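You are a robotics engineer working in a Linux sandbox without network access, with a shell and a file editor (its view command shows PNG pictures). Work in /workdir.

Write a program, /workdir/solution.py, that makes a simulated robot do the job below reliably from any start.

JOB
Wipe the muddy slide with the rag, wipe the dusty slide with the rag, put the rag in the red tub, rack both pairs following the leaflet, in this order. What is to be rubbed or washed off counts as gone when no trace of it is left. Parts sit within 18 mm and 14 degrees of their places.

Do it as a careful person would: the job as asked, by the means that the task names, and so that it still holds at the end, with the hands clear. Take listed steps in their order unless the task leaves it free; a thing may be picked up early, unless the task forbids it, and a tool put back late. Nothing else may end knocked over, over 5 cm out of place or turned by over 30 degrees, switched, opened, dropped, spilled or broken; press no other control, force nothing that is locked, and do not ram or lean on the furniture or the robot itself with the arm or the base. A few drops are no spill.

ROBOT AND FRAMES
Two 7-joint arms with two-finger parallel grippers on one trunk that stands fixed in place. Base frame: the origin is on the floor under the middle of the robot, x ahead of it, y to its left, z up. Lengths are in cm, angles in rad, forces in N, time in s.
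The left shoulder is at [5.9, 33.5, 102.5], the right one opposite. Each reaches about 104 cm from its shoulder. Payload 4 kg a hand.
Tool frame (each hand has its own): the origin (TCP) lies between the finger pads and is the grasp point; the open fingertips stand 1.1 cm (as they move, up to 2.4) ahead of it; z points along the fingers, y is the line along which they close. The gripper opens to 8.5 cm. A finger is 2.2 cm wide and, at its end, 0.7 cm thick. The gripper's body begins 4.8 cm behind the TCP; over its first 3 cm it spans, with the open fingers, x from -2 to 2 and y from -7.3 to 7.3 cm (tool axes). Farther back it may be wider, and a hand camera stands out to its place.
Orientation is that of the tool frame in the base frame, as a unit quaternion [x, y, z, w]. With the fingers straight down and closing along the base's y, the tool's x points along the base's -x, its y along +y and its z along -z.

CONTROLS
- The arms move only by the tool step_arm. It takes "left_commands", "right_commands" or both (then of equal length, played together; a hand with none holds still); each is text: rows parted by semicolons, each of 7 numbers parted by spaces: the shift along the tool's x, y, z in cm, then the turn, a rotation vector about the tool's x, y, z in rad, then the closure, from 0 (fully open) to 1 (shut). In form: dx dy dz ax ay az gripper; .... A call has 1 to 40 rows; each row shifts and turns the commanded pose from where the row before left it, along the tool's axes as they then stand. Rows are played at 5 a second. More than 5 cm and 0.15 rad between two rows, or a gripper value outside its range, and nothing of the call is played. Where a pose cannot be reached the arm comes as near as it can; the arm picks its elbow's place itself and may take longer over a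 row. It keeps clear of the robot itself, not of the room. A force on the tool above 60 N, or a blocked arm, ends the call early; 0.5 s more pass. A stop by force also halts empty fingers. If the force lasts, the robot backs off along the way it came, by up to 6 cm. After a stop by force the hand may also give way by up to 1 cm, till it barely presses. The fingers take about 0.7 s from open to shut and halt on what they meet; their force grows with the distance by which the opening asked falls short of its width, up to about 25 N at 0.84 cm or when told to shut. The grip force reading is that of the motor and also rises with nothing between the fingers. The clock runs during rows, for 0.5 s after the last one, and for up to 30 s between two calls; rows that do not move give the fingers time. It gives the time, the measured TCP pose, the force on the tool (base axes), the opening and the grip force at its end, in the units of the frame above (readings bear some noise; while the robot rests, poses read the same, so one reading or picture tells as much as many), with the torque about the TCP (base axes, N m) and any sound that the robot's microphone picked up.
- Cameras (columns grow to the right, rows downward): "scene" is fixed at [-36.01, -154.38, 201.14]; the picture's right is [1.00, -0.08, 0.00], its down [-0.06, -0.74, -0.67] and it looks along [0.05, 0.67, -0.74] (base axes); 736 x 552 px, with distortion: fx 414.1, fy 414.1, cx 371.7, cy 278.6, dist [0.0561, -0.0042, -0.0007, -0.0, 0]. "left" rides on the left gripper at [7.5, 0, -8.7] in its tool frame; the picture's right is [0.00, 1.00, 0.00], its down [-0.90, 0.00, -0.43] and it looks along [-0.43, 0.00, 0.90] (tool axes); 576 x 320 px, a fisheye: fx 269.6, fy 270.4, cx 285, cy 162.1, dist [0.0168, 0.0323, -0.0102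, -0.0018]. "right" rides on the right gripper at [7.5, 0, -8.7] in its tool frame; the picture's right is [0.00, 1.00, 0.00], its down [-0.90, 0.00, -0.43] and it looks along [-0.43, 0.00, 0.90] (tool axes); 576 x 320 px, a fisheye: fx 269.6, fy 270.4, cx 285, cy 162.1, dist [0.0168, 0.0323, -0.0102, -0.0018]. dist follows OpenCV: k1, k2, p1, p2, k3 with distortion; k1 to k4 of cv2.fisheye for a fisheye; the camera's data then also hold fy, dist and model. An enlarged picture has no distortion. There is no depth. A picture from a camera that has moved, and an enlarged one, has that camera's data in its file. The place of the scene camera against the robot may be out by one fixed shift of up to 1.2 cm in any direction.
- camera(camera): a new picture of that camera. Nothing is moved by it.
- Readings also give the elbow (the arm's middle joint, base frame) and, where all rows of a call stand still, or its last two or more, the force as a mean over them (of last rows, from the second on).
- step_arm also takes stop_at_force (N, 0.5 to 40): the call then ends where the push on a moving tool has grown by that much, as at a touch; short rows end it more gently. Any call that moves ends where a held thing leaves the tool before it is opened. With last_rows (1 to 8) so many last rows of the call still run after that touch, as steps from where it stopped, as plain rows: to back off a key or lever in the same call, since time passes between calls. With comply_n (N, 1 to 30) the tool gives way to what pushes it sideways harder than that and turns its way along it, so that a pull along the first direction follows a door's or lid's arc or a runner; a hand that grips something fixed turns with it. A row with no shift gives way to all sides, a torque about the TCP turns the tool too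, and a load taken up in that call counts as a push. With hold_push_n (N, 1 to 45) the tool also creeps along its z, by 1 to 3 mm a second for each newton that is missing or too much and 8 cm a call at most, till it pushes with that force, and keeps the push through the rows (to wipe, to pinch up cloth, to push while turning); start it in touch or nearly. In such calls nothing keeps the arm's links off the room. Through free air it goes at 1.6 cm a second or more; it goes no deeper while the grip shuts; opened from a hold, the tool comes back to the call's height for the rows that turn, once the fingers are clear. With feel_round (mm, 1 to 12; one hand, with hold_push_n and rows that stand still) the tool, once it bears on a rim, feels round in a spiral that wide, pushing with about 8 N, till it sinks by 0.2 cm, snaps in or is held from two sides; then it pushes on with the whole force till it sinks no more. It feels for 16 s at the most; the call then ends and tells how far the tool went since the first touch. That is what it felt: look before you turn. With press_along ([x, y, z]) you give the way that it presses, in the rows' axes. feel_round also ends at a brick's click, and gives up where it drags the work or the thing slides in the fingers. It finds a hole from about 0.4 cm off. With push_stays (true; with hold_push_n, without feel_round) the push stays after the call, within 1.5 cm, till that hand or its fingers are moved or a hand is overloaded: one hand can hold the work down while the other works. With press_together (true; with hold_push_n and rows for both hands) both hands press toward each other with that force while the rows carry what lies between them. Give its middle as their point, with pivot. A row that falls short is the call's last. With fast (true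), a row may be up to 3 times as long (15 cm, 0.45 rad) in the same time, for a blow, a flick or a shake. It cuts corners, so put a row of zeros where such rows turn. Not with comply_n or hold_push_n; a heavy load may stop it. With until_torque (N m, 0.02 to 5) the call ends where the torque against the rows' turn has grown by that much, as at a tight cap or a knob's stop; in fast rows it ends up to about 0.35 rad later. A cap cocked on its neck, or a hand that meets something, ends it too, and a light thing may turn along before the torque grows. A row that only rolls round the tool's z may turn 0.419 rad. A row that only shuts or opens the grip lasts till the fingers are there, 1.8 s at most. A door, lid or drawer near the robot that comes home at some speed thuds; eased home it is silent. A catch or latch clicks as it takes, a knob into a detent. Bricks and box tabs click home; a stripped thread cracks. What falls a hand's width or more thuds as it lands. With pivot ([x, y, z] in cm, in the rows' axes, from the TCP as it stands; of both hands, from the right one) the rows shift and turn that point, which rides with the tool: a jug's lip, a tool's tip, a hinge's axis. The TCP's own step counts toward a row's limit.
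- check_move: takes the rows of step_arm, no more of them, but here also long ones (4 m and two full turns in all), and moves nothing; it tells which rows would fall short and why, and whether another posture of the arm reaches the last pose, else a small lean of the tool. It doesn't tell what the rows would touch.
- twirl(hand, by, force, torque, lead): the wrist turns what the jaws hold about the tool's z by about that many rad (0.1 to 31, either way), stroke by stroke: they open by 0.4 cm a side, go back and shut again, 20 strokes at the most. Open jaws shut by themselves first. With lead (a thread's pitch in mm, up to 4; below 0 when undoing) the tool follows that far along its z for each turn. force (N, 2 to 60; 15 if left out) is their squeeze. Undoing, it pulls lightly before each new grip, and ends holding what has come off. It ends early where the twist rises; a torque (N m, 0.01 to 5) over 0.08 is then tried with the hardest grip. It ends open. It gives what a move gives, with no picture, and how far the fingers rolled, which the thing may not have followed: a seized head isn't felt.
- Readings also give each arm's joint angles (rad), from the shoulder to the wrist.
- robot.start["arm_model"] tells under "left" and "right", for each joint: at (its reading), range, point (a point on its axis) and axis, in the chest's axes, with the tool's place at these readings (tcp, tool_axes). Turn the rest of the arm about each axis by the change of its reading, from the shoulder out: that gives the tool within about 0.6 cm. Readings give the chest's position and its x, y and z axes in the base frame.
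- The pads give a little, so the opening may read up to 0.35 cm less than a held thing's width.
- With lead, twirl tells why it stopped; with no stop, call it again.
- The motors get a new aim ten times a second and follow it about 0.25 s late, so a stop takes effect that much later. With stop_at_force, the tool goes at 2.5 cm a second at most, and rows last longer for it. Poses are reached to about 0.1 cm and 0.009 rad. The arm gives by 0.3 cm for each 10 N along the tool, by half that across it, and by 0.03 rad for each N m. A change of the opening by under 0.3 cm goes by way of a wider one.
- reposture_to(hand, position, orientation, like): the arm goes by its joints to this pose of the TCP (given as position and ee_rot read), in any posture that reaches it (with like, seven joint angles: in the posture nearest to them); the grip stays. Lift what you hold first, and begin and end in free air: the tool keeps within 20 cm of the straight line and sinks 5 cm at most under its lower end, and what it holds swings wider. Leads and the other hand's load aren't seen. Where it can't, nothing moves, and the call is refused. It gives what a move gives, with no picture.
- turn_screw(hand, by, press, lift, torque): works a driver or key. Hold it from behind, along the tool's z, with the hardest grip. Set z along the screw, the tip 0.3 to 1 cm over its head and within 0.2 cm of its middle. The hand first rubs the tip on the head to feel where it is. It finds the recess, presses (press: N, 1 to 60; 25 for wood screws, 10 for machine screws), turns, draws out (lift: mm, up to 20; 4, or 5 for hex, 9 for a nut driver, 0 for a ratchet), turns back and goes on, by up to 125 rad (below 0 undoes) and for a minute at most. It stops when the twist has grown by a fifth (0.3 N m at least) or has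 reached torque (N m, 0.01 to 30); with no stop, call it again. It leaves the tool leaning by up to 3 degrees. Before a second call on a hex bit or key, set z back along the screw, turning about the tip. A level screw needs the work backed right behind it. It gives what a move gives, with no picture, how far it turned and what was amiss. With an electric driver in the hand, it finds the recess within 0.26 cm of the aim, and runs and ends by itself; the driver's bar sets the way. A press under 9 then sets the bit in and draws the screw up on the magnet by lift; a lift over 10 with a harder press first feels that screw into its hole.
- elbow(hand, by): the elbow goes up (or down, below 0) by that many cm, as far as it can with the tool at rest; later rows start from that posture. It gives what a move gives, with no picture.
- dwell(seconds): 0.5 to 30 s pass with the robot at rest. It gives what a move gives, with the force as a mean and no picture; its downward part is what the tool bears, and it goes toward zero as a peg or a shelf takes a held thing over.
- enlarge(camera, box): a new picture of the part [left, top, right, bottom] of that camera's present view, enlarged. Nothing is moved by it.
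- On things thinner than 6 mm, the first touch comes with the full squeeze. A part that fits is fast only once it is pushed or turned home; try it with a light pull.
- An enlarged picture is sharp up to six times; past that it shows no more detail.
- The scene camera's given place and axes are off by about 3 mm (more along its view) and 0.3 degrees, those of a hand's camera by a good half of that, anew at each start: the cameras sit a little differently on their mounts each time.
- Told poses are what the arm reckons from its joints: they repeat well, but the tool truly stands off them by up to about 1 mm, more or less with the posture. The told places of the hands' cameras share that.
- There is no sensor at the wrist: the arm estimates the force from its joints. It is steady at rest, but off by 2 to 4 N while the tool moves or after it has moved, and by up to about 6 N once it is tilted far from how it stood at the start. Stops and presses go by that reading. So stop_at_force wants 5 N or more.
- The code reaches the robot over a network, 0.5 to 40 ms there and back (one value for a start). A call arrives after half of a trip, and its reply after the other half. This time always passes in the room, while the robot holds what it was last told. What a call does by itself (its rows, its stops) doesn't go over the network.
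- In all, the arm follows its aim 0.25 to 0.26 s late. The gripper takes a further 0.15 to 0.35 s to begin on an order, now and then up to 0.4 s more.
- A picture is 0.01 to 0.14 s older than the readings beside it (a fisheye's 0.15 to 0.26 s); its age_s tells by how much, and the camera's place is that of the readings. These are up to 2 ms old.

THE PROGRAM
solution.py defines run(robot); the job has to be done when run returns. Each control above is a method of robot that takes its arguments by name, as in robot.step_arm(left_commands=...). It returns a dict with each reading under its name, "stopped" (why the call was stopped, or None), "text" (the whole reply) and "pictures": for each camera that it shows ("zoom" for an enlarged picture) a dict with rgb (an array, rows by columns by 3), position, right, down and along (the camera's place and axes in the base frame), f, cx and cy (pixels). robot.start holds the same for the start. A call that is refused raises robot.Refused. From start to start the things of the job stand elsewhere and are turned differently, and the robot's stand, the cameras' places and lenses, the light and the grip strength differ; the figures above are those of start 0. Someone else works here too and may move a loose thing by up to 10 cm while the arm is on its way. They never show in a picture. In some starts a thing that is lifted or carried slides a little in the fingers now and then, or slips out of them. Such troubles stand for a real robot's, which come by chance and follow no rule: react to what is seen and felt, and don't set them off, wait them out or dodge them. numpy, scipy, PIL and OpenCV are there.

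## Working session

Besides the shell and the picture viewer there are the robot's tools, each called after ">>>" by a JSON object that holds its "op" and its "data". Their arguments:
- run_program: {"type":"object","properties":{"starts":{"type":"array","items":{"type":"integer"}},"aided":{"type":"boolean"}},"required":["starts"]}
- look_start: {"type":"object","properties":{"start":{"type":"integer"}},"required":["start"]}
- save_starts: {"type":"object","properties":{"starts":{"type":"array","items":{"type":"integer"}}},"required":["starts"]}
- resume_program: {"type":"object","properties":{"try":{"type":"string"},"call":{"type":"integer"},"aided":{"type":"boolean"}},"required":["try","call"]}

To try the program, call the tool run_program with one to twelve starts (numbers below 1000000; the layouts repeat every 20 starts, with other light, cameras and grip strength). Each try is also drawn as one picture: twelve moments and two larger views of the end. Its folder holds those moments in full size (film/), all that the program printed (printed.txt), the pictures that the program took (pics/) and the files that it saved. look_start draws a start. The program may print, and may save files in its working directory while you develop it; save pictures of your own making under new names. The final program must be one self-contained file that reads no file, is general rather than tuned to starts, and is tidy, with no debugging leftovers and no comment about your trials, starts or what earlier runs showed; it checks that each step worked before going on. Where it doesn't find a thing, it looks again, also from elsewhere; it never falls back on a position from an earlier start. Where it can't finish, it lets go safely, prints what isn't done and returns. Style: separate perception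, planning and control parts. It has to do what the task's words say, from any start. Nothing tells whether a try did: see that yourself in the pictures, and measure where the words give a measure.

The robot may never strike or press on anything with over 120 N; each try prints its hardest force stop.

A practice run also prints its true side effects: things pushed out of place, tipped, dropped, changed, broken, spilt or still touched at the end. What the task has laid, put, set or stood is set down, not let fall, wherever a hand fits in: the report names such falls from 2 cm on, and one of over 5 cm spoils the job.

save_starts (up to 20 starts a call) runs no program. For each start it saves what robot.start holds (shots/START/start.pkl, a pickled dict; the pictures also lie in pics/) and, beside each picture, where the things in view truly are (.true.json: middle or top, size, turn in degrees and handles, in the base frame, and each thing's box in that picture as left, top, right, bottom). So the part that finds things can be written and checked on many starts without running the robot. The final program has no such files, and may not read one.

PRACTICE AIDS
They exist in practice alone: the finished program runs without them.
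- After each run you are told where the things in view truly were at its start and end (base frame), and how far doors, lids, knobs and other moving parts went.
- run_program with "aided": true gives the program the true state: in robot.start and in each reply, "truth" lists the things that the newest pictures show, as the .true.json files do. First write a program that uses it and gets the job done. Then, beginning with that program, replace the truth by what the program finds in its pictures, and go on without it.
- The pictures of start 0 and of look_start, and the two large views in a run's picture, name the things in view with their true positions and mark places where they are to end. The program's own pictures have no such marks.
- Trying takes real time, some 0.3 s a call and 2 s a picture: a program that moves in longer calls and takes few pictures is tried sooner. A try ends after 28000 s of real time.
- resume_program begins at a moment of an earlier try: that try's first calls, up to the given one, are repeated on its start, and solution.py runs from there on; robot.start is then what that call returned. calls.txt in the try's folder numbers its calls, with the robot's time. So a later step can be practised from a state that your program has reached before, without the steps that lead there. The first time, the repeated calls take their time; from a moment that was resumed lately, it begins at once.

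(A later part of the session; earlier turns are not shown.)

```bash
cd /workdir/dev; cat a_head.py; cat e_task.py
```

```text
"""Wipe two slides with a rag, put the rag in the tub and rack slides and clogs as the leaflet shows.

Lengths are in cm, angles in rad and forces in N; places are in the robot's base frame.
A thing's own frame has its origin under its middle and z up; a shoe's x runs from heel to toe.
"""
import copy
import itertools
from dataclasses import dataclass, replace
from functools import lru_cache, partial

import cv2
import numpy as np
from scipy import ndimage
from scipy.interpolate import PchipInterpolator
from scipy.spatial.transform import Rotation

TABLE_TOP = 74.0
DECK_HEIGHT = 4.6
FOOTBED_HEIGHT = 2.0
TUB_HEIGHT = 4.0
TUB_HALF = np.array([8.0, 8.5])
RAG_HANG = 15.0
FULL_OPENING = 8.5
UP = np.array([0.0, 0.0, 1.0])

# The leaflet's steps: kind of shoe, foot and its place on the stand, toes to the back rail.
LEAFLET = {
    ("slide", "left"): (-1.35, 12.3),
    ("slide", "right"): (-1.35, 4.4),
    ("clog", "left"): (-1.15, -4.25),
    ("clog", "right"): (-1.15, -12.2),
}


# ---------------------------------------------------------------------------------------------
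# Geometry
# ---------------------------------------------------------------------------------------------

class Pose:
    """A rigid frame: position p and rotation matrix R."""

    def __init__(self, p, R=None):
        self.p = np.array(p, float)
        self.R = np.eye(3) if R is None else np.array(R, float)

    def __matmul__(self, other):
        return Pose(self.apply(other.p), self.R @ other.R)

    def apply(self, points):
        return np.asarray(points, float) @ self.R.T + self.p

    def inverse(self):
        return Pose(-self.p @ self.R, self.R.T)

    def shifted(self, by):
        return Pose(self.p + by, self.R)

    def raised(self, by):
        return self.shifted(by * UP)

    def at_height(self, z):
        return self.raised(z - self.p[2])

    @property
    def yaw(self):
        return np.arctan2(self.R[1, 0], self.R[0, 0])

    @property
    def slope(self):
        return np.arccos(np.clip(self.R[2, 2], -1.0, 1.0))


def turn(rotation_vector):
    return Rotation.from_rotvec(rotation_vector).as_matrix()


def upright(x, y, z, yaw):
    return Pose([x, y, z], turn(yaw * UP))


def heading(angle):
    return np.array([np.cos(angle), np.sin(angle), 0.0])


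def wrap(angle):
    return (angle + np.pi) % (2 * np.pi) - np.pi


def unit(vectors):
    return vectors / np.maximum(np.linalg.norm(vectors, axis=-1, keepdims=True), 1e-9)


def ramp(value, low, high):
    return np.clip((value - low) / (high - low), 0.0, 1.0)


def lattice(xs, ys, zs):
    return np.stack(np.meshgrid(xs, ys, zs, indexing="ij"), -1).reshape(-1, 3).astype(float)


def separation(a, b):
    """Distance and angle between two poses."""
    return np.linalg.norm(a.p - b.p), Rotation.from_matrix(a.R.T @ b.R).magnitude()


def trace(corners, spacing):
    """Evenly spaced points of a polyline with its direction at each, as rows of six."""
    corners = np.asarray(corners, float)
    legs = np.diff(corners, axis=0)
    marks = np.r_[0.0, np.cumsum(np.linalg.norm(legs, axis=1))]
    along = np.arange(spacing / 2, marks[-1], spacing)
    leg = np.searchsorted(marks, along) - 1
    return np.c_[corners[leg] + unit(legs[leg]) * (along - marks[leg])[:, None], unit(legs[leg])]


# The hand camera in the tool frame; its axes are the picture's right, down and along.
CAMERA_MOUNT = Pose([7.5, 0.0, -8.75], unit(np.array([[0, 1, 0], [-0.9, 0, -0.43], [-0.43, 0, 0.9]])).T)


def fingertip_lead(opening):
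    """How far the fingertips stand ahead of the TCP; they swing on 5.7 cm links."""
    return np.sqrt(5.7 ** 2 - (opening / 2 - 0.6) ** 2) - 3.25


def hand_parts(opening):
    """Point sets in the tool frame that outline the fingers, their links, the body and the camera."""
    tip = fingertip_lead(opening)

    def finger(side, sections):
        return np.vstack([lattice(np.linspace(-half, half, 5), side * (opening / 2 + np.linspace(inner, outer, 4)),
                                  tip - back) for back, inner, outer, half in sections])

    pad = ((0.0, 0.0, 0.7, 1.1), (1.2, 0.0, 1.35, 1.1), (2.4, 0.0, 1.45, 1.1), (3.7, 0.0, 1.5, 1.1))
    link = ((3.8, 0.0, 1.8, 1.4), (4.4, 0.0, 2.7, 1.9), (5.8, -0.3, 3.2, 2.0), (8.0, -1.5, 3.4, 2.0))
    body = lattice(np.linspace(-5.5, 3.8, 8), np.linspace(-4.2, 4.2, 7), [-8.0, -12.0])
    camera = lattice(np.linspace(6.0, 10.0, 4), np.linspace(-3.0, 3.0, 5), [-7.8, -11.0])
    return [finger(side, part) for part in (pad, link) for side in (1, -1)] + [body, camera]


@lru_cache(maxsize=None)
def hand_outline(opening):
    return np.vstack(hand_parts(opening))


# ---------------------------------------------------------------------------------------------
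# The job: keeping track of the things
# ---------------------------------------------------------------------------------------------

class Scout:
    """Moves a free hand's camera over the table and remembers where each thing was last seen."""

    NEAR, MIDDLE, FAR = 29.0, 38.0, 48.0
    OUTLOOKS = np.c_[[(62, 5), (50, 25), (50, -15), (75, 20), (75, -20), (55, 48), (55, -40)], np.full(7, TABLE_TOP)]
    GOOD_MATCH = {"slide": 0.66, "clog": 0.5, "stand": 0.5, "tub": 0.45}

    def __init__(self, body):
        self.body = body
        self.known = {}
        self.rag = None
        self.eye = body.hands["left"]

    @property
    def stand(self):
        return self.known[STAND]

    def others(self, shape=None):
        return [sighting for each, sighting in self.known.items() if each not in (shape, STAND)]

    def support(self, points):
        """The height of what a shoe would stand on at these points."""
        if STAND not in self.known:
            return np.full(len(points), TABLE_TOP)
        on_deck = (np.abs(self.stand.pose.inverse().apply(points)[:, :2]) < [9.5, 18.0]).all(1)
        return TABLE_TOP + DECK_HEIGHT * on_deck

    def vantages(self, target, distance, hand=None, spin=0.0, count=3):
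        """Bring a camera over a place, again and again from elsewhere; yields its hand each time."""
        hands = [hand] if hand else [each for each in self.body.hands.values() if not each.load]
        options = sorted(((cost + 0.7 * (each is not self.eye), each, tool) for each in hands
                          for cost, tool in each.arm.viewpoints(target, distance, (spin,))), key=lambda o: o[0])
        used = []
        for _, each, tool in options:
            if len(used) < count and all(np.linalg.norm(tool.apply(CAMERA_MOUNT.p) - place) > 6 for place in used):
                used.append(tool.apply(CAMERA_MOUNT.p))
                each.closure = 0.0
                each.travel(tool)
                self.eye = each
                yield each

    def examine(self, hand, shape, guess):
        """Look closely at a guessed pose and note the thing of this kind that is there, if any."""
        view = hand.look(guess.apply(np.vstack([shape.surface[::9], shape.halo])))
        if view is None:
            return None
        sighting = identify(view.behind(self.others()) if shape is STAND else view, shape, guess)
        if sighting.score < self.GOOD_MATCH[shape.kind] or sighting.seen < (0.4 if shape.foot else 0.15):
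            return None
        if shape.kind == "slide" and not has_white_sole(view, sighting.pose, sighting.shape):
            return None
        for each in [each for each in SHOES.values() if each in self.known]:
            if shape.foot and np.linalg.norm(self.known[each].pose.p - sighting.pose.p) < 4:
                del self.known[each]
        self.known[sighting.shape] = sighting
        return sighting

    def scan(self, hand, shapes, centre, radius):
        """Seek things about a place from where a hand stands; gives those that were not found."""
        view, missing = hand.look(), list(shapes)
        for kind in dict.fromkeys(shape.kind for shape in shapes):
            shape = next(each for each in shapes if each.kind == kind)
            support = self.support if shape.foot else lambda points: TABLE_TOP
            for guess in likely_poses(view, shape, centre, radius, support, 4 if shape.foot else 2):
                if any(each.kind == kind for each in missing):
                    sighting = self.examine(hand, shape, guess)
                    missing = [each for each in missing if not sighting or each is not sighting.shape]
        return missing

    def survey(self, shapes):
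        """Search the table from one outlook after the other."""
        for outlook in self.OUTLOOKS:
            for hand in self.vantages(outlook, self.FAR, count=1):
                shapes = self.scan(hand, shapes, outlook, 40.0)
                if not shapes:
                    return
        raise Setback("could not find the " + ", the ".join(f"{shape.foot} {shape.kind}".strip() for shape in shapes))

    def locate(self, shape, hand=None, spin=0.0):
        """See anew, from straight above, where a thing is."""
        for _ in range(4):
            if shape not in self.known:
                self.survey([shape])
            last = self.known[shape]
            for eye in self.vantages(last.pose.p + 3 * UP, self.NEAR if shape.foot else self.MIDDLE, hand, spin, 2):
                sighting = self.examine(eye, shape, last.pose)
                if (sighting and sighting.shape is shape) or not self.scan(eye, [shape], last.pose.p, 16.0):
                    if np.linalg.norm(self.known[shape].pose.p - last.pose.p) < 4:
                        return self.known[shape]
                    break
            else:
                self.survey([shape])
        raise Setback(f"could not get a good look at the {shape.kind}")

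    @staticmethod
    def has_stayed(hand, sighting):
        """A last glance from where a hand stands: False if the thing is plainly not where it was."""
        far = np.linalg.norm(hand.pose.p - sighting.pose.p) > 20
        view = hand.look(sighting.pose.apply(sighting.shape.surface[::9]) if far else None)
        if view is None:
            return True
        again = align(view, sighting.shape, sighting.pose)
        distance, angle = separation(again.pose, sighting.pose)
        return again.seen < 0.3 or (again.match > 0.4 and distance < 0.9 and angle < 0.12)

    def stand_shift(self, view):
        """By how much a close view puts the stand off from where it was last seen."""
        last = self.stand
        again = align(view.behind(self.others()), STAND, last.pose, within=0.7)
        if again.match < 0.45 or again.seen < 0.05:
            return Pose(np.zeros(3))
        return again.pose @ last.pose.inverse()

    def locate_rag(self, hand=None):
        """See anew, from straight above, where the rag is."""
        outlooks = iter(self.OUTLOOKS)
        for _ in range(len(self.OUTLOOKS) + 3):
            last = self.rag
            target = last.middle if last else next(outlooks, self.OUTLOOKS[0]) + 1.5 * UP
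            self.rag = None
            for eye in self.vantages(target, self.MIDDLE if last else self.FAR, hand if last else None, count=1):
                self.rag = find_rag(eye.look(), target, 25.0 if last else 50.0)
            if last and self.rag and np.linalg.norm(self.rag.middle - target) < 5:
                return self.rag
        raise Setback("could not find the rag")


# ---------------------------------------------------------------------------------------------
# The job: its steps
# ---------------------------------------------------------------------------------------------

class Job:
    ATTEMPTS = 7
    CLEAN = 0.075
    WIPING_FORCE = 6.0

    def __init__(self, robot):
        self.body = Body(robot)
        self.scout = Scout(self.body)
        self.dirty = {}
        self.racked = set()

    def steps(self):
        """What is to be done, in order; each action tells whether its result has been seen."""
        steps = [("find the things", self.get_ready),
                 ("wipe the muddy slide", partial(self.wipe, "muddy")),
                 ("wipe the dusty slide", partial(self.wipe, "dusty")),
                 ("put the rag in the red tub", self.put_rag_away)]
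        steps += [(f"rack the {foot} {kind}", partial(self.rack, step + 1))
                  for step, (kind, foot) in enumerate(LEAFLET)]
        return steps + [("check the result", self.review)]

    def carry_out(self):
        steps = self.steps()
        while steps and self.persist(*steps[0]):
            steps.pop(0)
        self.withdraw()
        print("Not done: " + "; ".join(name for name, _ in steps) if steps else "The job is done.")

    def persist(self, name, action):
        for _ in range(self.ATTEMPTS):
            try:
                self.recover()
                if action():
                    return True
            except (Setback, self.body.robot.Refused) as trouble:
                print(f"While trying to {name}: {trouble}")
        return False

    def recover(self):
        """Set down a shoe that is still held and get the hands up from the table."""
        for hand in self.body.hands.values():
            if hand.load == "shoe":
                self.let_go(hand)
            hand.rise()

    def let_go(self, hand):
        """Lower what a hand holds till it is borne, and open the fingers."""
        if hand.load == "rag" or hand.opening > 1.0:
            hand.lower(hand.pose.at_height(TABLE_TOP + 2.5), beyond=0.5)
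        hand.release(hand.opening + 1.5)

    def withdraw(self):
        for hand in self.body.hands.values():
            try:
                if hand.load:
                    self.let_go(hand)
                hand.rise()
                hand.travel(hand.arm.rest())
            except (Setback, self.body.robot.Refused) as trouble:
                print(f"While withdrawing: {trouble}")

    def get_ready(self):
        scout = self.scout
        self.body.unfold()
        scout.survey([STAND, TUB, *SHOES.values()])
        scout.rag = find_rag(scout.eye.look(), scout.stand.pose.p + 1.5 * UP, 60.0)
        slides = [SHOES["slide", "right"], SHOES["slide", "left"]]
        dusty, muddy = sorted(slides, key=lambda shape: self.inspect(shape)[1].strength)
        self.dirty = {"muddy": muddy, "dusty": dusty}
        return True

    # The rag

    def inspect(self, shape):
        """A slide and its stain, seen from above."""
        slide = self.scout.locate(shape)
        heel = slide.pose.apply(lattice([-9.5, 1.0], [-4, 4], FOOTBED_HEIGHT))
        for eye in itertools.chain([self.scout.eye], self.scout.vantages(heel.mean(0), Scout.MIDDLE)):
            view = eye.look(heel)
            stain = view and find_stain(view, slide)
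            if stain and stain.seen > 0.85:
                return slide, stain
        raise Setback("could not see the slide's footbed")

    def plan_wipe(self, arm, slide, strokes):
        ends = strokes[[0, np.argmin(strokes[:, 0]), np.argmax(strokes[:, 0])]]
        obstacles = Obstacles([slide, *self.scout.others(slide.shape)], self.scout.stand)
        return plan_touch(arm, slide.pose.apply(ends), obstacles)

    def plan_drop(self, arm):
        floor = self.scout.known[TUB].pose.p + 1.6 * UP
        return plan_touch(arm, [floor], Obstacles(self.scout.others(), self.scout.stand))

    def rag_hand(self):
        """The hand that holds the rag; the rag is picked up if no hand does."""
        for hand in self.body.hands.values():
            if hand.load == "rag":
                if self.holds_rag(hand):
                    return hand
                hand.release(FULL_OPENING)
        return self.pick_rag()

    @staticmethod
    def holds_rag(hand):
        return rag_share_below(hand.look(), hand.pose) > 0.2

    def choose_rag_hand(self):
        """The hand that can do the rest of the rag's work most easily."""
        scout = self.scout
        rag, obstacles = scout.rag or scout.locate_rag(), Obstacles(scout.others(), scout.stand)
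        slides = [scout.known[shape] for shape in self.dirty.values() if shape in scout.known]

        def effort(hand):
            pinch = plan_pinch(hand.arm, rag, obstacles)
            costs = [self.plan_wipe(hand.arm, slide, wiping_strokes(np.zeros(3)))[1] for slide in slides]
            return 2 * pinch.cost + np.minimum([*costs, self.plan_drop(hand.arm)[1]], 9).sum() if pinch else np.inf

        return min(self.body.hands.values(), key=effort)

    def pick_rag(self):
        scout, hand = self.scout, self.choose_rag_hand()
        rag = scout.locate_rag(hand)
        pinch = plan_pinch(hand.arm, rag, Obstacles(scout.others(), scout.stand))
        if pinch is None:
            raise Setback("the rag is out of reach")
        hand.closure = 1 - pinch.opening / FULL_OPENING
        hand.travel(pinch.tool.raised(8.0))
        again = find_rag(hand.look(), rag.middle, 20.0)
        if again is None or np.linalg.norm(again.middle - rag.middle) > 3.5:
            raise Setback("the rag has moved")
        if hand.lower(pinch.tool, beyond=1.2 * pinch.level) > 1.5:
            raise Setback("the fingers met something on their way down")
        hand.set_fingers(0.0, **(hand.pressing(5.0) if pinch.level else {}))
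        hand.load = "rag"
        hand.rise()
        if not self.holds_rag(hand):
            raise Setback("the rag did not come up")
        scout.rag = None
        return hand

    def wipe(self, dirt):
        shape = self.dirty[dirt]
        hand = self.rag_hand()
        slide, stain = self.inspect(shape)
        strokes = wiping_strokes(stain.centre)
        touch, _ = self.plan_wipe(hand.arm, slide, strokes)
        if touch is None:
            self.stop_over(slide, [self.body.other(hand).arm],
                           lambda pose: self.plan_wipe(hand.arm, replace(slide, pose=pose), strokes)[0])
            return False
        hand.travel(within_reach(hand.arm, touch.at_height(hand.safe_height)))
        if not self.scout.has_stayed(self.body.other(hand), slide):
            raise Setback("the slide has moved")
        hand.move(touch.raised(4.5), stride=2.0)
        if not -0.9 < hand.lower(touch, beyond=1.2) < 1.8:
            raise Setback("the rag did not come down on the footbed")
        for _ in range(3):
            why = hand.rub((strokes - strokes[0])[::-1] @ slide.pose.R.T, self.WIPING_FORCE)
            if why:
                raise Setback(why)
        hand.rise()
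        if self.inspect(shape)[1].strength > self.CLEAN:
            raise Setback("there is still dirt on the slide")
        del self.dirty[dirt]
        return True

    def put_rag_away(self):
        hand = self.rag_hand()
        self.scout.locate(TUB)
        drop, _ = self.plan_drop(hand.arm)
        if drop is None:
            raise Setback("the tub is out of reach")
        hand.travel(within_reach(hand.arm, drop.at_height(hand.safe_height)))
        hand.move(drop.raised(4.0), stride=1.2)
        hand.lower(drop)
        hand.release(4.5)
        hand.draw_back(13.0)
        hand.look()
        return self.rag_is_in_tub(hand)

    def rag_is_in_tub(self, hand=None):
        tub = self.scout.locate(TUB, hand)
        rag = self.scout.rag = find_rag(self.scout.eye.look(), tub.pose.p + TUB_HEIGHT * UP, 25.0)
        return bool(rag) and (np.abs(tub.pose.inverse().apply(rag.cells)[:, :2]) < TUB_HALF + 0.3).all(1).mean() > 0.98

    # The shoes

    def slot(self, shape):
        return self.scout.stand.pose @ upright(*LEAFLET[shape.kind, shape.foot], DECK_HEIGHT, 0.0)

    def rack(self, count):
        """Rack the first of the leaflet's shoes that is not in its place; tells whether the first `count` are."""
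        scout, arms = self.scout, self.body.arms
        due = [SHOES[name] for name in LEAFLET][:count]
        shape = next((each for each in due if each not in self.racked), None)
        if shape is None:
            return True
        if not self.racked:
            scout.locate(STAND)
        shoe, goal = scout.known.get(shape) or scout.locate(shape), self.slot(shape)

        def plan(pose):
            return plan_transfer(arms, replace(shoe, pose=pose), goal, scout.others(shape), scout.stand)

        transfer = plan(shoe.pose)
        if transfer is None:
            self.stop_over(scout.locate(shape), arms, plan)
            return False
        self.move_shoe(shoe, goal, transfer)
        self.racked.add(shape)
        self.check_stand()
        return self.racked.issuperset(due)

    @staticmethod
    def is_on_stand(pose):
        return pose.p[2] > TABLE_TOP + DECK_HEIGHT / 2

    def check_stand(self):
        """Count as racked only the shoes that are seen in their places."""
        scout = self.scout
        scout.locate(STAND)
        for shape in list(self.racked):
            shoe = scout.examine(scout.eye, shape, self.slot(shape))
            distance, angle = separation(shoe.pose, self.slot(shape)) if shoe else (np.inf, np.inf)
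            if distance > 1.0 or angle > np.radians(7) or shoe.shape is not shape:
                self.racked.remove(shape)

    def stop_over(self, shoe, arms, serves):
        """Set a shoe down elsewhere on the table, where `serves` says that the work can go on."""
        scout = self.scout
        stopover = plan_stopover(arms, shoe, scout.stand.pose.yaw, scout.others(shoe.shape), scout.stand, serves)
        if stopover is None:
            raise Setback(f"found no way to move the {shoe.shape.kind}")
        self.move_shoe(shoe, *stopover)

    def move_shoe(self, planned, goal, transfer):
        scout, shape, hold = self.scout, planned.shape, transfer.hold
        hand = self.body.hands[transfer.arm.name]
        shoe = scout.locate(shape, hand, (planned.pose @ hold).yaw)
        distance, angle = separation(shoe.pose, planned.pose)
        if distance > 1.2 or angle > 0.15:
            raise Setback(f"the {shape.kind} has moved")
        pick = shoe.pose @ hold
        self.body.make_way(hand, goal @ hold)
        hand.closure = 1 - transfer.opening / FULL_OPENING
        hand.travel(pick.raised(HOVER))
        if not scout.has_stayed(hand, shoe):
            raise Setback(f"the {shape.kind} has moved")
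        if hand.lower(pick) > 0.5:
            raise Setback("the fingers met something on their way down")
        hand.set_fingers(0.0)
        if abs(hand.opening - transfer.width) > 1.0:
            hand.release(transfer.opening)
            raise Setback(f"the fingers did not close across the {shape.kind}")
        hand.load = "shoe"
        grasped = align(hand.look().in_frame(hand.pose), shape, hold.inverse(), PINCHED)
        short = goal @ Pose([-2.0 * self.is_on_stand(goal), 0.0, 0.0]) @ hold
        height = plan_carry(hand.arm, shape, hold, pick, short, Obstacles(scout.others(shape), scout.stand))
        hand.move(pick.raised(0.7), pick.raised(2.0), pick.at_height(height))
        self.check_hold(hand, grasped)
        hand.move(short.at_height(height))
        slip, view = self.check_hold(hand, grasped)
        hold = hold @ slip.inverse()
        scout.known[shape] = replace(shoe, pose=hand.pose @ hold.inverse())
        if self.is_on_stand(goal):
            goal = scout.stand_shift(view) @ goal
        scout.known[shape] = replace(shoe, pose=goal)
        place = goal @ hold
        hand.move(place.at_height(height))
        if hand.lower(place, beyond=0.8) > 0.8:
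            raise Setback(f"the {shape.kind} met something on its way down")
        hand.release(hand.opening + RELEASE_GAP)
        hand.rise()

    def check_hold(self, hand, grasped):
        """How far the shoe has slid in the fingers since it was grasped, and the view that shows it."""
        if hand.opening < 2.0:
            raise Setback(f"the {grasped.shape.kind} slipped out of the fingers")
        view = hand.look()
        return follow_held(view.in_frame(hand.pose), grasped).pose @ grasped.pose.inverse(), view

    def review(self):
        """See that the rag is still in the tub and the shoes in their places, and mend what is not."""
        if not self.rag_is_in_tub():
            self.put_rag_away()
            self.check_stand()
            return False
        return self.rack(len(LEAFLET))


def run(robot):
    Job(robot).carry_out()
```

```bash
cd /workdir/dev; cat b_perception.py
```

```text
# ---------------------------------------------------------------------------------------------
# Perception: shapes of the things
# ---------------------------------------------------------------------------------------------

@dataclass(eq=False)
class Shape:
    """What a thing looks like, in its own frame."""

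    kind: str
    cue: str                # the colour cue that it shows
    patches: np.ndarray     # points that have this colour
    halo: np.ndarray        # points around it that do not
    channel: str            # the image in which its edges are sought
    edges: np.ndarray       # points and directions, the higher value on their left
    hull: np.ndarray        # points whose silhouette is an edge too
    surface: np.ndarray     # dense points on its top side
    foot: str = ""
    grips: tuple = ()       # places to hold it: x, y of the middle and width there


def sole_sides(stations):
    """The left and right border of a sole as one smooth function of x."""
    stations = np.array(stations, float)
    return PchipInterpolator(stations[:, 0], stations[:, 1:])


def sole_outline(sides, z, grow=0.0):
    """A sole's border at a height, anticlockwise and moved outward by `grow`."""
    xs = sides.x[0] + (sides.x[-1] - sides.x[0]) * (1 - np.cos(np.linspace(0, np.pi, 60))) / 2
    loop = np.vstack([np.c_[xs, sides(xs)[:, 1]], np.c_[xs, sides(xs)[:, 0]][::-1][1:]])
    border = trace(np.c_[loop, np.full(len(loop), z)], 0.4)
    border[:, :3] += grow * np.cross(border[:, 3:], UP)
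    return border


def vault(sides, xs, base, tops, count, span=1.0):
    """Points on an arch that rises from both borders of a sole."""
    across = np.sin(np.linspace(-1, 1, count) * np.pi / 2) * span
    left, right = sides(xs).T[:, :, None]
    y = (left + right) / 2 + (left - right) / 2 * across
    z = base + (np.broadcast_to(tops, len(xs))[:, None] - base) * (1 - np.abs(across) ** 2.8) ** (1 / 2.8)
    return np.stack(np.broadcast_arrays(np.asarray(xs)[:, None], y, z), -1).reshape(-1, 3)


def reverse(edges):
    return edges * [1, 1, 1, -1, -1, -1]


def grip_places(sides, xs):
    return tuple((x, float(np.mean(sides(x))), float(np.ptp(sides(x))) + 0.3) for x in xs)


SLIDE_SIDES = sole_sides([
    (-8.55, 0.05, 0.05), (-8.45, 0.75, -0.65), (-8.1, 1.5, -1.4), (-7.5, 2.15, -2.05), (-6.6, 2.55, -2.45),
    (-4.5, 2.7, -2.35), (-2.1, 2.95, -2.15), (0.0, 3.03, -2.5), (3.0, 3.2, -3.05), (5.0, 2.95, -3.15),
    (6.4, 2.6, -2.95), (7.5, 1.85, -2.3), (8.2, 0.95, -1.5), (8.5, 0.25, -0.85), (8.58, -0.3, -0.3)])
CLOG_SIDES = sole_sides([
    (-8.05, 0.0, 0.0), (-7.95, 0.7, -0.7), (-7.6, 1.5, -1.45), (-7.0, 2.2, -2.1), (-6.0, 2.7, -2.55),
    (-4.0, 2.85, -2.45), (-2.0, 3.1, -2.4), (0.0, 3.2, -2.6), (2.0, 3.25, -2.95), (4.0, 3.15, -3.2),
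    (5.5, 2.9, -3.15), (6.5, 2.3, -2.8), (7.3, 1.5, -2.15), (7.85, 0.4, -1.2), (8.0, -0.4, -0.4)])


def left_slide():
    sides, bed = SLIDE_SIDES, FOOTBED_HEIGHT
    seam = sole_outline(sides, bed, -0.29)
    bare = (seam[:, 0] < 0.2) | (seam[:, 0] > 6.7)

    def straps(step, count, span):
        front = np.arange(3.5, 6.21, step)
        return np.vstack([vault(sides, np.arange(0.8, 2.61, step), bed, 5.6, count, span),
                          vault(sides, front, bed, np.interp(front, [3.5, 6.2], [5.0, 4.2]), count, span)])

    return Shape(
        kind="slide", foot="left", cue="navy", channel="light",
        patches=np.vstack([sole_outline(sides, bed, -0.8)[bare][::2, :3], straps(0.9, 5, 0.75)]),
        halo=sole_outline(sides, bed, 0.9)[::3, :3],
        edges=reverse(seam[bare]), hull=np.empty((0, 3)),
        surface=np.vstack([vault(sides, np.arange(-8.5, 8.55, 0.17), bed, bed, 61), straps(0.17, 61, 1.0)]),
        grips=grip_places(sides, (-2.2, -3.7, -5.4)))


def left_clog():
    sides = CLOG_SIDES
    crown = PchipInterpolator([-8.1, -4.5, -3.0, -1.8, 0.0, 2.3, 4.3, 6.0, 7.3, 8.1],
                              [3.4, 3.3, 3.8, 4.7, 5.1, 4.85, 4.35, 3.7, 2.9, 1.7])
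    mouth = np.array([
        (-7.45, 0.0, 3.4), (-7.25, -0.96, 3.4), (-6.7, -1.73, 3.4), (-5.8, -2.08, 3.3), (-4.35, -2.03, 3.2),
        (-2.87, -1.91, 3.5), (-1.68, -1.92, 4.2), (-0.92, -1.66, 4.6), (-0.27, -0.82, 5.0), (0.0, 0.36, 5.1),
        (-0.32, 1.6, 5.0), (-0.92, 2.4, 4.6), (-1.68, 2.68, 4.2), (-2.87, 2.58, 3.5), (-4.35, 2.36, 3.2),
        (-5.8, 2.18, 3.3), (-6.7, 1.82, 3.4), (-7.25, 1.05, 3.4), (-7.45, 0.0, 3.4)])
    vents = (((1.6, 2.28, 4.65), (3.45, 2.3, 4.1)), ((2.3, 1.0, 4.8), (4.25, 0.97, 4.3)),
             ((2.3, -0.84, 4.8), (4.22, -1.08, 4.3)), ((1.6, -1.95, 4.65), (3.48, -2.2, 4.15)))
    edges = [reverse(trace(mouth, 0.4))]
    for vent in map(np.array, vents):
        edges += [trace(vent + [0, 0.15, 0], 0.4), trace(vent[::-1] - [0, 0.15, 0], 0.4)]
    xs, front = np.arange(-8.0, 8.01, 0.17), np.array([0.6, 1.3, 2.6, 3.9, 4.8, 5.6, 6.4])
    surface = vault(sides, xs, 1.7, crown(xs), 61)
    collar = trace(mouth, 1.0)
    return Shape(
        kind="clog", foot="left", cue="white", channel="light",
        patches=vault(sides, front, 1.7, crown(front), 7, 0.7),
        halo=np.vstack([sole_outline(sides, 2.0, 1.1)[::3, :3], lattice([-4.5, -3, -1.5], [-0.8, 0.3, 1.4], 3.8)]),
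        edges=np.vstack(edges),
        hull=np.vstack([surface[::7], sole_outline(sides, 0.4)[:, :3],
                        collar[:, :3] + 0.42 * np.cross(collar[:, 3:], UP)]),
        surface=surface, grips=grip_places(sides, (-3.2, -1.8, -4.8)))


def mirrored(shape):
    flip = np.array([1.0, -1.0, 1.0])
    return Shape(shape.kind, shape.cue, shape.patches * flip, shape.halo * flip, shape.channel,
                 reverse(shape.edges * np.r_[flip, flip]), shape.hull * flip, shape.surface * flip,
                 "right", tuple((x, -y, width) for x, y, width in shape.grips))


def underside(shape):
    return shape.surface[::5] * [1, 1, 0]


def rectangle(half_x, half_y, z):
    return [(x * half_x, y * half_y, z) for x, y in ((-1, -1), (1, -1), (1, 1), (-1, 1), (-1, -1))]


SLAT_PITCH = 2.28


def shoe_stand():
    deck, across = DECK_HEIGHT, np.arange(-18.6, 18.7, 0.2)
    slats, along = -8.7 + SLAT_PITCH * np.arange(8), np.linspace(-16, 16, 9)
    borders = [trace(rail, 0.6) for rail in ([(9.55, -16, 9.5), (9.55, 16, 9.5)], [(-7, -18.3, 4), (6, -18.3, 4)],
                                             [(6, 18.3, 4), (-7, 18.3, 4)])]
    for x in slats:
        corners = np.array(rectangle(0.86, 17.15, deck)) + [x, 0, 0]
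        borders += [trace(corners[side:side + 2], (0.5, 2.0)[side % 2]) for side in range(4)]
    return Shape(
        kind="stand", cue="wood", channel="timber",
        patches=np.vstack([lattice(slats, along, deck), lattice(8.7, np.linspace(-17, 17, 24), 9.5),
                           lattice(np.linspace(-8.7, 8, 12), [-17.7, 17.7], 4.2)]),
        halo=np.vstack([lattice([-10.4, -11.1], along, deck), lattice([10.4, 11.0], along, 9.5),
                        lattice(np.linspace(-7, 6, 10), [-19.4, 19.4], 4.0)]),
        edges=np.vstack(borders), hull=np.empty((0, 3)),
        surface=np.vstack([lattice(np.arange(-9.4, 9.5, 0.2), across, deck),
                           lattice(np.arange(8.0, 9.7, 0.2), across, 10.0),
                           lattice(np.arange(-9.7, -7.7, 0.2), across[np.abs(across) > 16.7], 6.0)]))


def red_tub():
    corner = [np.r_[np.sign(heading(a)[:2]) * (TUB_HALF - 2.2), 0] + 2.2 * heading(a)
              for a in np.arange(0.01, 2 * np.pi + 0.1, np.pi / 16)]
    rim = np.array(corner) + TUB_HEIGHT * UP
    return Shape(
        kind="tub", cue="red", channel="red",
        patches=lattice(np.linspace(-6.3, 6.3, 7), np.linspace(-6.8, 6.8, 7), TUB_HEIGHT),
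        halo=trace(rectangle(*(TUB_HALF + 2.0), 2.5), 2.0)[:, :3],
        edges=np.empty((0, 6)), hull=np.vstack([rim, rim * [0.96, 0.96, 0.1]]),
        surface=np.vstack([lattice(np.arange(-7, 7, 0.18), np.arange(-7.5, 7.5, 0.18), 0.4),
                           *(trace(rim * [scale, scale, 1], 0.15)[:, :3] for scale in (1.0, 0.98, 0.96))]))


SHOES = {(shape.kind, shape.foot): shape for left in (left_slide(), left_clog()) for shape in (left, mirrored(left))}
STAND = shoe_stand()
TUB = red_tub()


# ---------------------------------------------------------------------------------------------
# Perception: pictures
# ---------------------------------------------------------------------------------------------

def log_colours(rgb):
    """Log brightness, and red and blue as log ratios to green."""
    logs = np.log(cv2.GaussianBlur(np.asarray(rgb, np.float32), (0, 0), 0.9) + 8.0)
    return logs[..., 1], logs[..., 0] - logs[..., 1], logs[..., 2] - logs[..., 1]


def colour_cast(picture):
    """A camera's cast, taken from the bluest large patch of near-grey: the table."""
    light, red, blue = (image[::3, ::3] for image in log_colours(picture["rgb"]))
    pixels = np.stack([red, blue], -1)[(light > 4.2) & (light < 5.45)]
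    casts = lattice(np.arange(-0.14, 0.141, 0.02), np.arange(-0.14, 0.141, 0.02), 0)[:, :2]
    counts = np.array([(np.abs(pixels - cast).max(1) < 0.02).sum() for cast in casts])
    common = casts[counts >= 0.2 * counts.max()]
    cast = common[np.argmax(common[:, 1] - common[:, 0])]
    for _ in range(3):
        close = np.abs(pixels - cast).max(1) < 0.03
        cast = pixels[close].mean(0) if close.any() else np.zeros(2)
    return cast


def camera_pose(picture):
    return Pose(picture["position"], np.c_[picture["right"], picture["down"], picture["along"]])


def to_pixels(picture, camera, points):
    """Where points show through a picture's lens from a camera pose."""
    local = (np.asarray(points, float) - camera.p) @ camera.R
    flat = local[..., :2] / np.maximum(local[..., 2:], 0.05)
    if picture.get("model") == "fisheye":
        radius = np.maximum(np.linalg.norm(flat, axis=-1, keepdims=True), 1e-9)
        angle = np.arctan(radius)
        flat = flat * angle * np.polyval([*picture["dist"][::-1], 1], angle ** 2) / radius
    return flat * [picture["f"], picture.get("fy", picture["f"])] + [picture["cx"], picture["cy"]]


class View:
    """A hand camera's picture with its geometry and its colour cues, each between 0 and 1."""

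    def __init__(self, picture, cast, opening):
        self.picture = picture
        self.camera = camera_pose(picture)
        light, red, blue = log_colours(picture["rgb"])
        red, blue = red - np.float32(cast[0]), blue - np.float32(cast[1])
        lit = ramp(light, 3.0, 3.3)
        green = ramp(-2 * red - blue, 0.12, 0.24) * (1 - ramp(red, 0.06, 0.12)) * ramp(-blue, 0.06, 0.14) * lit
        wood = ramp(red, 0.12, 0.24) * (1 - ramp(red + 0.5 * blue, 0.4, 0.55))
        tool = self.camera @ CAMERA_MOUNT.inverse()
        past_fingers = self._past([tool.apply(part) for part in hand_parts(opening)[:4]], light.shape)
        clear = past_fingers * (cv2.blur(green, (9, 9)) < 0.3)
        grey = 1 - ramp(np.hypot(red - 0.015, blue + 0.025), 0.07, 0.12)
        greys = light[(grey > 0.5) & (clear > 0)]
        brightest = np.percentile(greys, 97) if greys.size else light.max()
        self.images = {
            "past fingers": past_fingers, "clear": clear, "light": light, "warmth": red - blue,
            "green": green * past_fingers,
            "navy": ramp(blue - red, 0.09, 0.18) * lit,
            "white": grey * ramp(light - brightest, -0.36, -0.18),
            "red": ramp(red + 0.5 * blue, 0.35, 0.5),
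            "wood": wood, "timber": wood * np.maximum(light - 3.0, 0.0),
        }

    def _past(self, solids, size):
        """1 where the view is not blocked by these solids, each given by points that outline it."""
        free = np.ones(size, np.float32)
        for points in solids:
            pixels = np.clip(self.project(points), -2e4, 2e4).astype(np.int32)
            cv2.fillConvexPoly(free, cv2.convexHull(pixels), 0.0)
        return cv2.erode(free, np.ones((9, 9), np.uint8))

    def behind(self, sightings):
        """The same view, with what these things cover counted as hidden."""
        solids = [each.pose.apply(np.vstack([each.shape.surface[::5], underside(each.shape)])) for each in sightings]
        view, clear = copy.copy(self), self.images["clear"]
        view.images = {**self.images, "clear": clear * self._past(solids, clear.shape)}
        return view

    def in_frame(self, frame):
        """The same view, for places that are given in another frame."""
        view = copy.copy(self)
        view.camera = frame.inverse() @ self.camera
        return view

    def project(self, points):
        return to_pixels(self.picture, self.camera, points)

    def read(self, name, pixels):
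        """An image's values at these pixels; 0 outside the picture."""
        return ndimage.map_coordinates(self.images[name], [pixels[..., 1], pixels[..., 0]], order=1)

    def sample(self, name, points):
        return self.read(name, self.project(points))

    def pixels_per_cm(self, points):
        return self.picture["f"] / np.linalg.norm(points - self.camera.p, axis=-1)


# ---------------------------------------------------------------------------------------------
# Perception: finding rigid things
# ---------------------------------------------------------------------------------------------

@dataclass(eq=False)
class Sighting:
    shape: Shape
    pose: Pose
    match: float    # share of the edges in view that lie where the shape has them
    seen: float     # share of the edges that are in view
    colour: float   # how well the colours fit

    @property
    def score(self):
        return self.match * ramp(self.colour, 0.0, 0.25)


def colour_scores(view, shape, rotation, positions):
    """How well the colours fit the shape at each of the positions."""
    def mean_cue(points):
        pixels = view.project(positions[:, None] + points @ rotation.T)
        clear = view.read("clear", pixels)
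        return (view.read(shape.cue, pixels) * clear).sum(1) / np.maximum(clear.sum(1), 0.6 * len(points))

    return mean_cue(shape.patches) - 0.8 * mean_cue(shape.halo)


def visible_edges(view, shape, pose):
    """The shape's edges together with its silhouette as this camera sees it."""
    if not len(shape.hull):
        return shape.edges
    pixels = np.clip(view.project(pose.apply(shape.hull)), -2e4, 2e4).astype(np.float32)
    order = cv2.convexHull(pixels, clockwise=True, returnPoints=False).ravel()
    return np.vstack([shape.edges, trace(shape.hull[np.r_[order, order[0]]], 0.8)])


def edge_profiles(view, shape, pose, edges, reach):
    """The image's step across each edge, at offsets of up to `reach` from where the edge should be."""
    points = pose.apply(edges[:, :3])
    pixels = view.project(points)
    along = unit(view.project(pose.apply(edges[:, :3] + 0.05 * edges[:, 3:])) - pixels)
    leftward = along[:, ::-1] * [1, -1] * view.pixels_per_cm(points)[:, None]
    offsets = np.linspace(-reach, reach, 25)
    half = max(0.09, 1.2 / np.median(view.pixels_per_cm(points)))
    high, low = (pixels[:, None] + (offsets + s)[:, None] * leftward[:, None] for s in (half, -half))
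    clear = (view.read("clear", high) > 0.99) & (view.read("clear", low) > 0.99)
    steps = (view.read(shape.channel, high) - view.read(shape.channel, low)) * clear
    return pixels, leftward, offsets, steps, clear[:, 12]


def nudged(pose, change):
    return Pose(pose.p + change[:3], turn(change[3:]) @ pose.R)


RESTING = np.array([3.0, 3.0, 1e-3, 1e-4, 1e-4, 0.5])
LOOSE = np.array([2.0, 2.0, 1.5, 0.25, 0.25, 0.3])
PINCHED = np.array([1.0, 0.1, 0.5, 0.005, 0.1, 0.02])


def align(view, shape, pose, freedom=RESTING, within=1.0):
    """Draw a pose onto the picture's edges `within` a distance; `freedom` is its leeway in shift and turn."""
    for reach in np.geomspace(within, 0.15, 7):
        edges = visible_edges(view, shape, pose)
        pixels, leftward, offsets, steps, _ = edge_profiles(view, shape, pose, edges, reach)
        best = np.argmax(steps * (1 - 0.5 * np.abs(offsets) / reach), axis=1)
        strength = ramp(steps[np.arange(len(best)), best], 0.04, 0.2)
        gauge = leftward / (leftward ** 2).sum(1, keepdims=True)
        slopes = np.stack([((view.project(nudged(pose, 1e-3 * axis).apply(edges[:, :3])) - pixels) * gauge).sum(1)
                           for axis in np.eye(6)], 1) / 1e-3
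        change = np.zeros(6)
        for spread in (reach, reach / 2, reach / 3):
            weighted = slopes.T * strength / (1 + ((offsets[best] - slopes @ change) / spread) ** 2) ** 2
            change = np.linalg.solve(weighted @ slopes + np.diag((0.6 / freedom) ** 2), weighted @ offsets[best])
        pose = nudged(pose, change)
    _, _, offsets, steps, clear = edge_profiles(view, shape, pose, visible_edges(view, shape, pose), 0.3)
    miss = np.abs(offsets[np.argmax(steps, axis=1)])
    hits = ramp(steps.max(1), 0.04, 0.14) * (1 - ramp(miss, 0.08, 0.28)) * clear
    colour = colour_scores(view, shape, pose.R, pose.p[None])[0]
    return Sighting(shape, pose, hits.sum() / max(clear.sum(), 15), clear.mean(), colour)


def likely_poses(view, shape, centre, radius, support, count):
    """The best distinct resting poses by colour near a place; `support` gives the height under points."""
    span = np.arange(-radius, radius + 0.1, 0.9)
    positions = lattice(centre[0] + span, centre[1] + span, 0)
    positions = positions[np.linalg.norm(positions[:, :2] - centre[:2], axis=1) <= radius]
    positions[:, 2] = support(positions)
    probes = shape.patches[::len(shape.patches) // 8]
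    ranked = []
    for yaw in np.radians(np.arange(0, 360, 10) if shape.foot else np.arange(-40, 41, 8)):
        rotation = turn(yaw * UP)
        trials = positions[view.sample(shape.cue, positions[:, None] + probes @ rotation.T).mean(1) > 0.4]
        scores = colour_scores(view, shape, rotation, trials)
        ranked += [(scores[i], Pose(trials[i], rotation)) for i in np.argsort(-scores)[:40] if scores[i] > 0.15]
    chosen = []
    for _, pose in sorted(ranked, key=lambda entry: -entry[0]):
        if all(np.linalg.norm(pose.p - other.p) > 5.5 for other in chosen):
            chosen.append(pose)
        if len(chosen) == count:
            break
    return chosen


def best_aligned(view, starts, freedom=RESTING):
    return max((align(view, shape, pose, freedom) for shape, pose in starts), key=lambda sighting: sighting.score)


def identify(view, shape, guess):
    """The best sighting near a guess; of a shoe either foot, and either way round."""
    if shape is STAND:
        return identify_stand(view, guess)
    if shape is TUB:
        return align(view, shape, align(view, shape, guess).pose)
    starts = []
    for foot, rotation in itertools.product(("left", "right"), (guess.R, guess.R @ turn(np.pi * UP))):
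        shoe = SHOES[shape.kind, foot]
        trials = guess.apply(lattice(np.arange(-4, 4.1, 0.5), np.arange(-1, 1.1, 0.5), 0))
        best = trials[np.argmax(colour_scores(view, shoe, rotation, trials))]
        starts += [(shoe, Pose(best + shift * rotation[:, 0], rotation)) for shift in (-1.2, 0.0, 1.2)]
    return best_aligned(view, [(shape, guess), *starts])


def identify_stand(view, guess, roughly=True):
    """The slats give the stand's turn and place to within their pitch; its outline tells which slat is which."""
    points, inward = STAND.edges[:, :3], 0.3 * np.cross(UP, STAND.edges[:, 3:])

    def contrast(pose):
        steps = view.sample("timber", pose.apply(points + inward)) - view.sample("timber", pose.apply(points - inward))
        return (np.clip(steps, -0.5, 0.5) * view.sample("clear", pose.apply(points))).sum()

    def colour(pose):
        return colour_scores(view, STAND, pose.R, pose.p[None])[0]

    def best(measure, xs=0, ys=0, yaws=0):
        return max((guess @ upright(x, y, 0.0, yaw) for x, y, yaw in lattice(xs, ys, yaws)), key=measure)

    if roughly:
        guess = best(contrast, xs=np.arange(-1.2, 1.1, 0.3), yaws=np.arange(-0.2, 0.21, 0.02))
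        guess = best(colour, xs=SLAT_PITCH * np.arange(-3, 4), ys=np.arange(-4, 4.1, 0.8))
    guess = best(contrast, ys=np.arange(-1.6, 1.7, 0.2))
    return align(view, STAND, guess, within=0.5)


def follow_held(view, first):
    """Where a shoe sits between the fingers now; the view and its first sighting there are in the tool frame."""
    now = align(view, first.shape, first.pose, PINCHED)
    if now.match > first.match - 0.1 and separation(now.pose, first.pose)[0] < 0.4:
        return first
    slips = [Pose([x, 0.0, z], turn([0.0, pitch, 0.0])) @ first.pose
             for x, z, pitch in lattice(np.arange(-2.4, 2.5, 1.2), [0.0, 1.0], np.arange(-0.3, 0.31, 0.15))]
    return max([now, *(align(view, first.shape, pose, PINCHED) for pose in slips)],
               key=lambda sighting: sighting.match - 0.04 * separation(sighting.pose, first.pose)[0])


def has_white_sole(view, pose, shape):
    """Whether a light rim runs round the footbed, which a bare spare footbed lacks."""
    def light(offset):
        points = pose.apply(shape.edges[:, :3] - offset * np.cross(shape.edges[:, 3:], UP))
        return view.sample("light", points)

    clear = view.sample("clear", pose.apply(shape.edges[:, :3])) > 0.99
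    rim = np.max([light(offset) for offset in (0.12, 0.22, 0.32)], axis=0)
    return clear.sum() > 10 and np.median((rim - light(0.75))[clear]) > 0.03


# ---------------------------------------------------------------------------------------------
# Perception: stains and the rag
# ---------------------------------------------------------------------------------------------

@dataclass(eq=False)
class Stain:
    strength: float     # how much warmer it is than the navy footbed
    centre: np.ndarray  # in the slide's frame
    seen: float         # share of the heel's bed that is in view


def find_stain(view, slide):
    """The dirt on the open part of a slide's footbed."""
    xs = np.arange(-7.5, -0.3, 0.12)
    left, right = SLIDE_SIDES(xs).T[:, :, None]
    y = (left + right) / 2 + ((left - right) / 2 - 0.85) * np.linspace(-1, 1, 29)
    mirror = 1 if slide.shape.foot == "left" else -1
    points = np.stack(np.broadcast_arrays(xs[:, None], mirror * y, FOOTBED_HEIGHT), -1)
    clear = ndimage.minimum_filter(view.sample("clear", slide.pose.apply(points)), 7) > 0.99
    if clear.mean() < 0.2:
        return Stain(0.0, points.mean((0, 1)), 0.0)
    warmth = ndimage.gaussian_filter(view.sample("warmth", slide.pose.apply(points)), 2.0)[clear]
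    shading = np.c_[points[clear][:, :2], np.ones(clear.sum())]
    warmth = warmth - shading @ np.linalg.lstsq(shading, warmth, rcond=None)[0]
    clean, dirty = np.percentile(warmth, [10, 92])
    return Stain(dirty - clean, points[clear][warmth >= (clean + dirty) / 2].mean(0), clear.mean())


@dataclass(eq=False)
class Cloth:
    cells: np.ndarray   # the places that it covers, seen from above
    core: np.ndarray    # those that lie well within it, the most central first

    @property
    def middle(self):
        return self.core[0]


def find_rag(view, centre, radius):
    """The largest green patch about a place, taken to lie at that place's height."""
    step = 0.4
    span = np.arange(-radius, radius, step)
    cells = lattice(centre[0] + span, centre[1] + span, centre[2]).reshape(len(span), len(span), 3)
    labels, count = ndimage.label(ndimage.uniform_filter(view.sample("green", cells), 3) > 0.5)
    areas = np.bincount(labels.ravel())[1:] * step ** 2
    if count == 0 or areas.max() < 20:
        return None
    covered = labels == 1 + np.argmax(areas)
    depth = ndimage.distance_transform_edt(ndimage.binary_fill_holes(ndimage.binary_closing(covered, iterations=2)))
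    core = cells[depth >= min(0.7 * depth.max(), 1.6 / step)]
    return Cloth(cells[covered], core[np.argsort(np.linalg.norm(core - cells[covered].mean(0), axis=1))])


def rag_share_below(view, tool):
    """How much of the space under the fingertips shows the rag."""
    points = tool.apply([0, 0, fingertip_lead(0.0)]) + lattice([-1.5, 0, 1.5], [-1.5, 0, 1.5], [-2, -3.5, -5, -6.5])
    return view.sample("green", points).sum() / max(view.sample("past fingers", points).sum(), 1.0)
```

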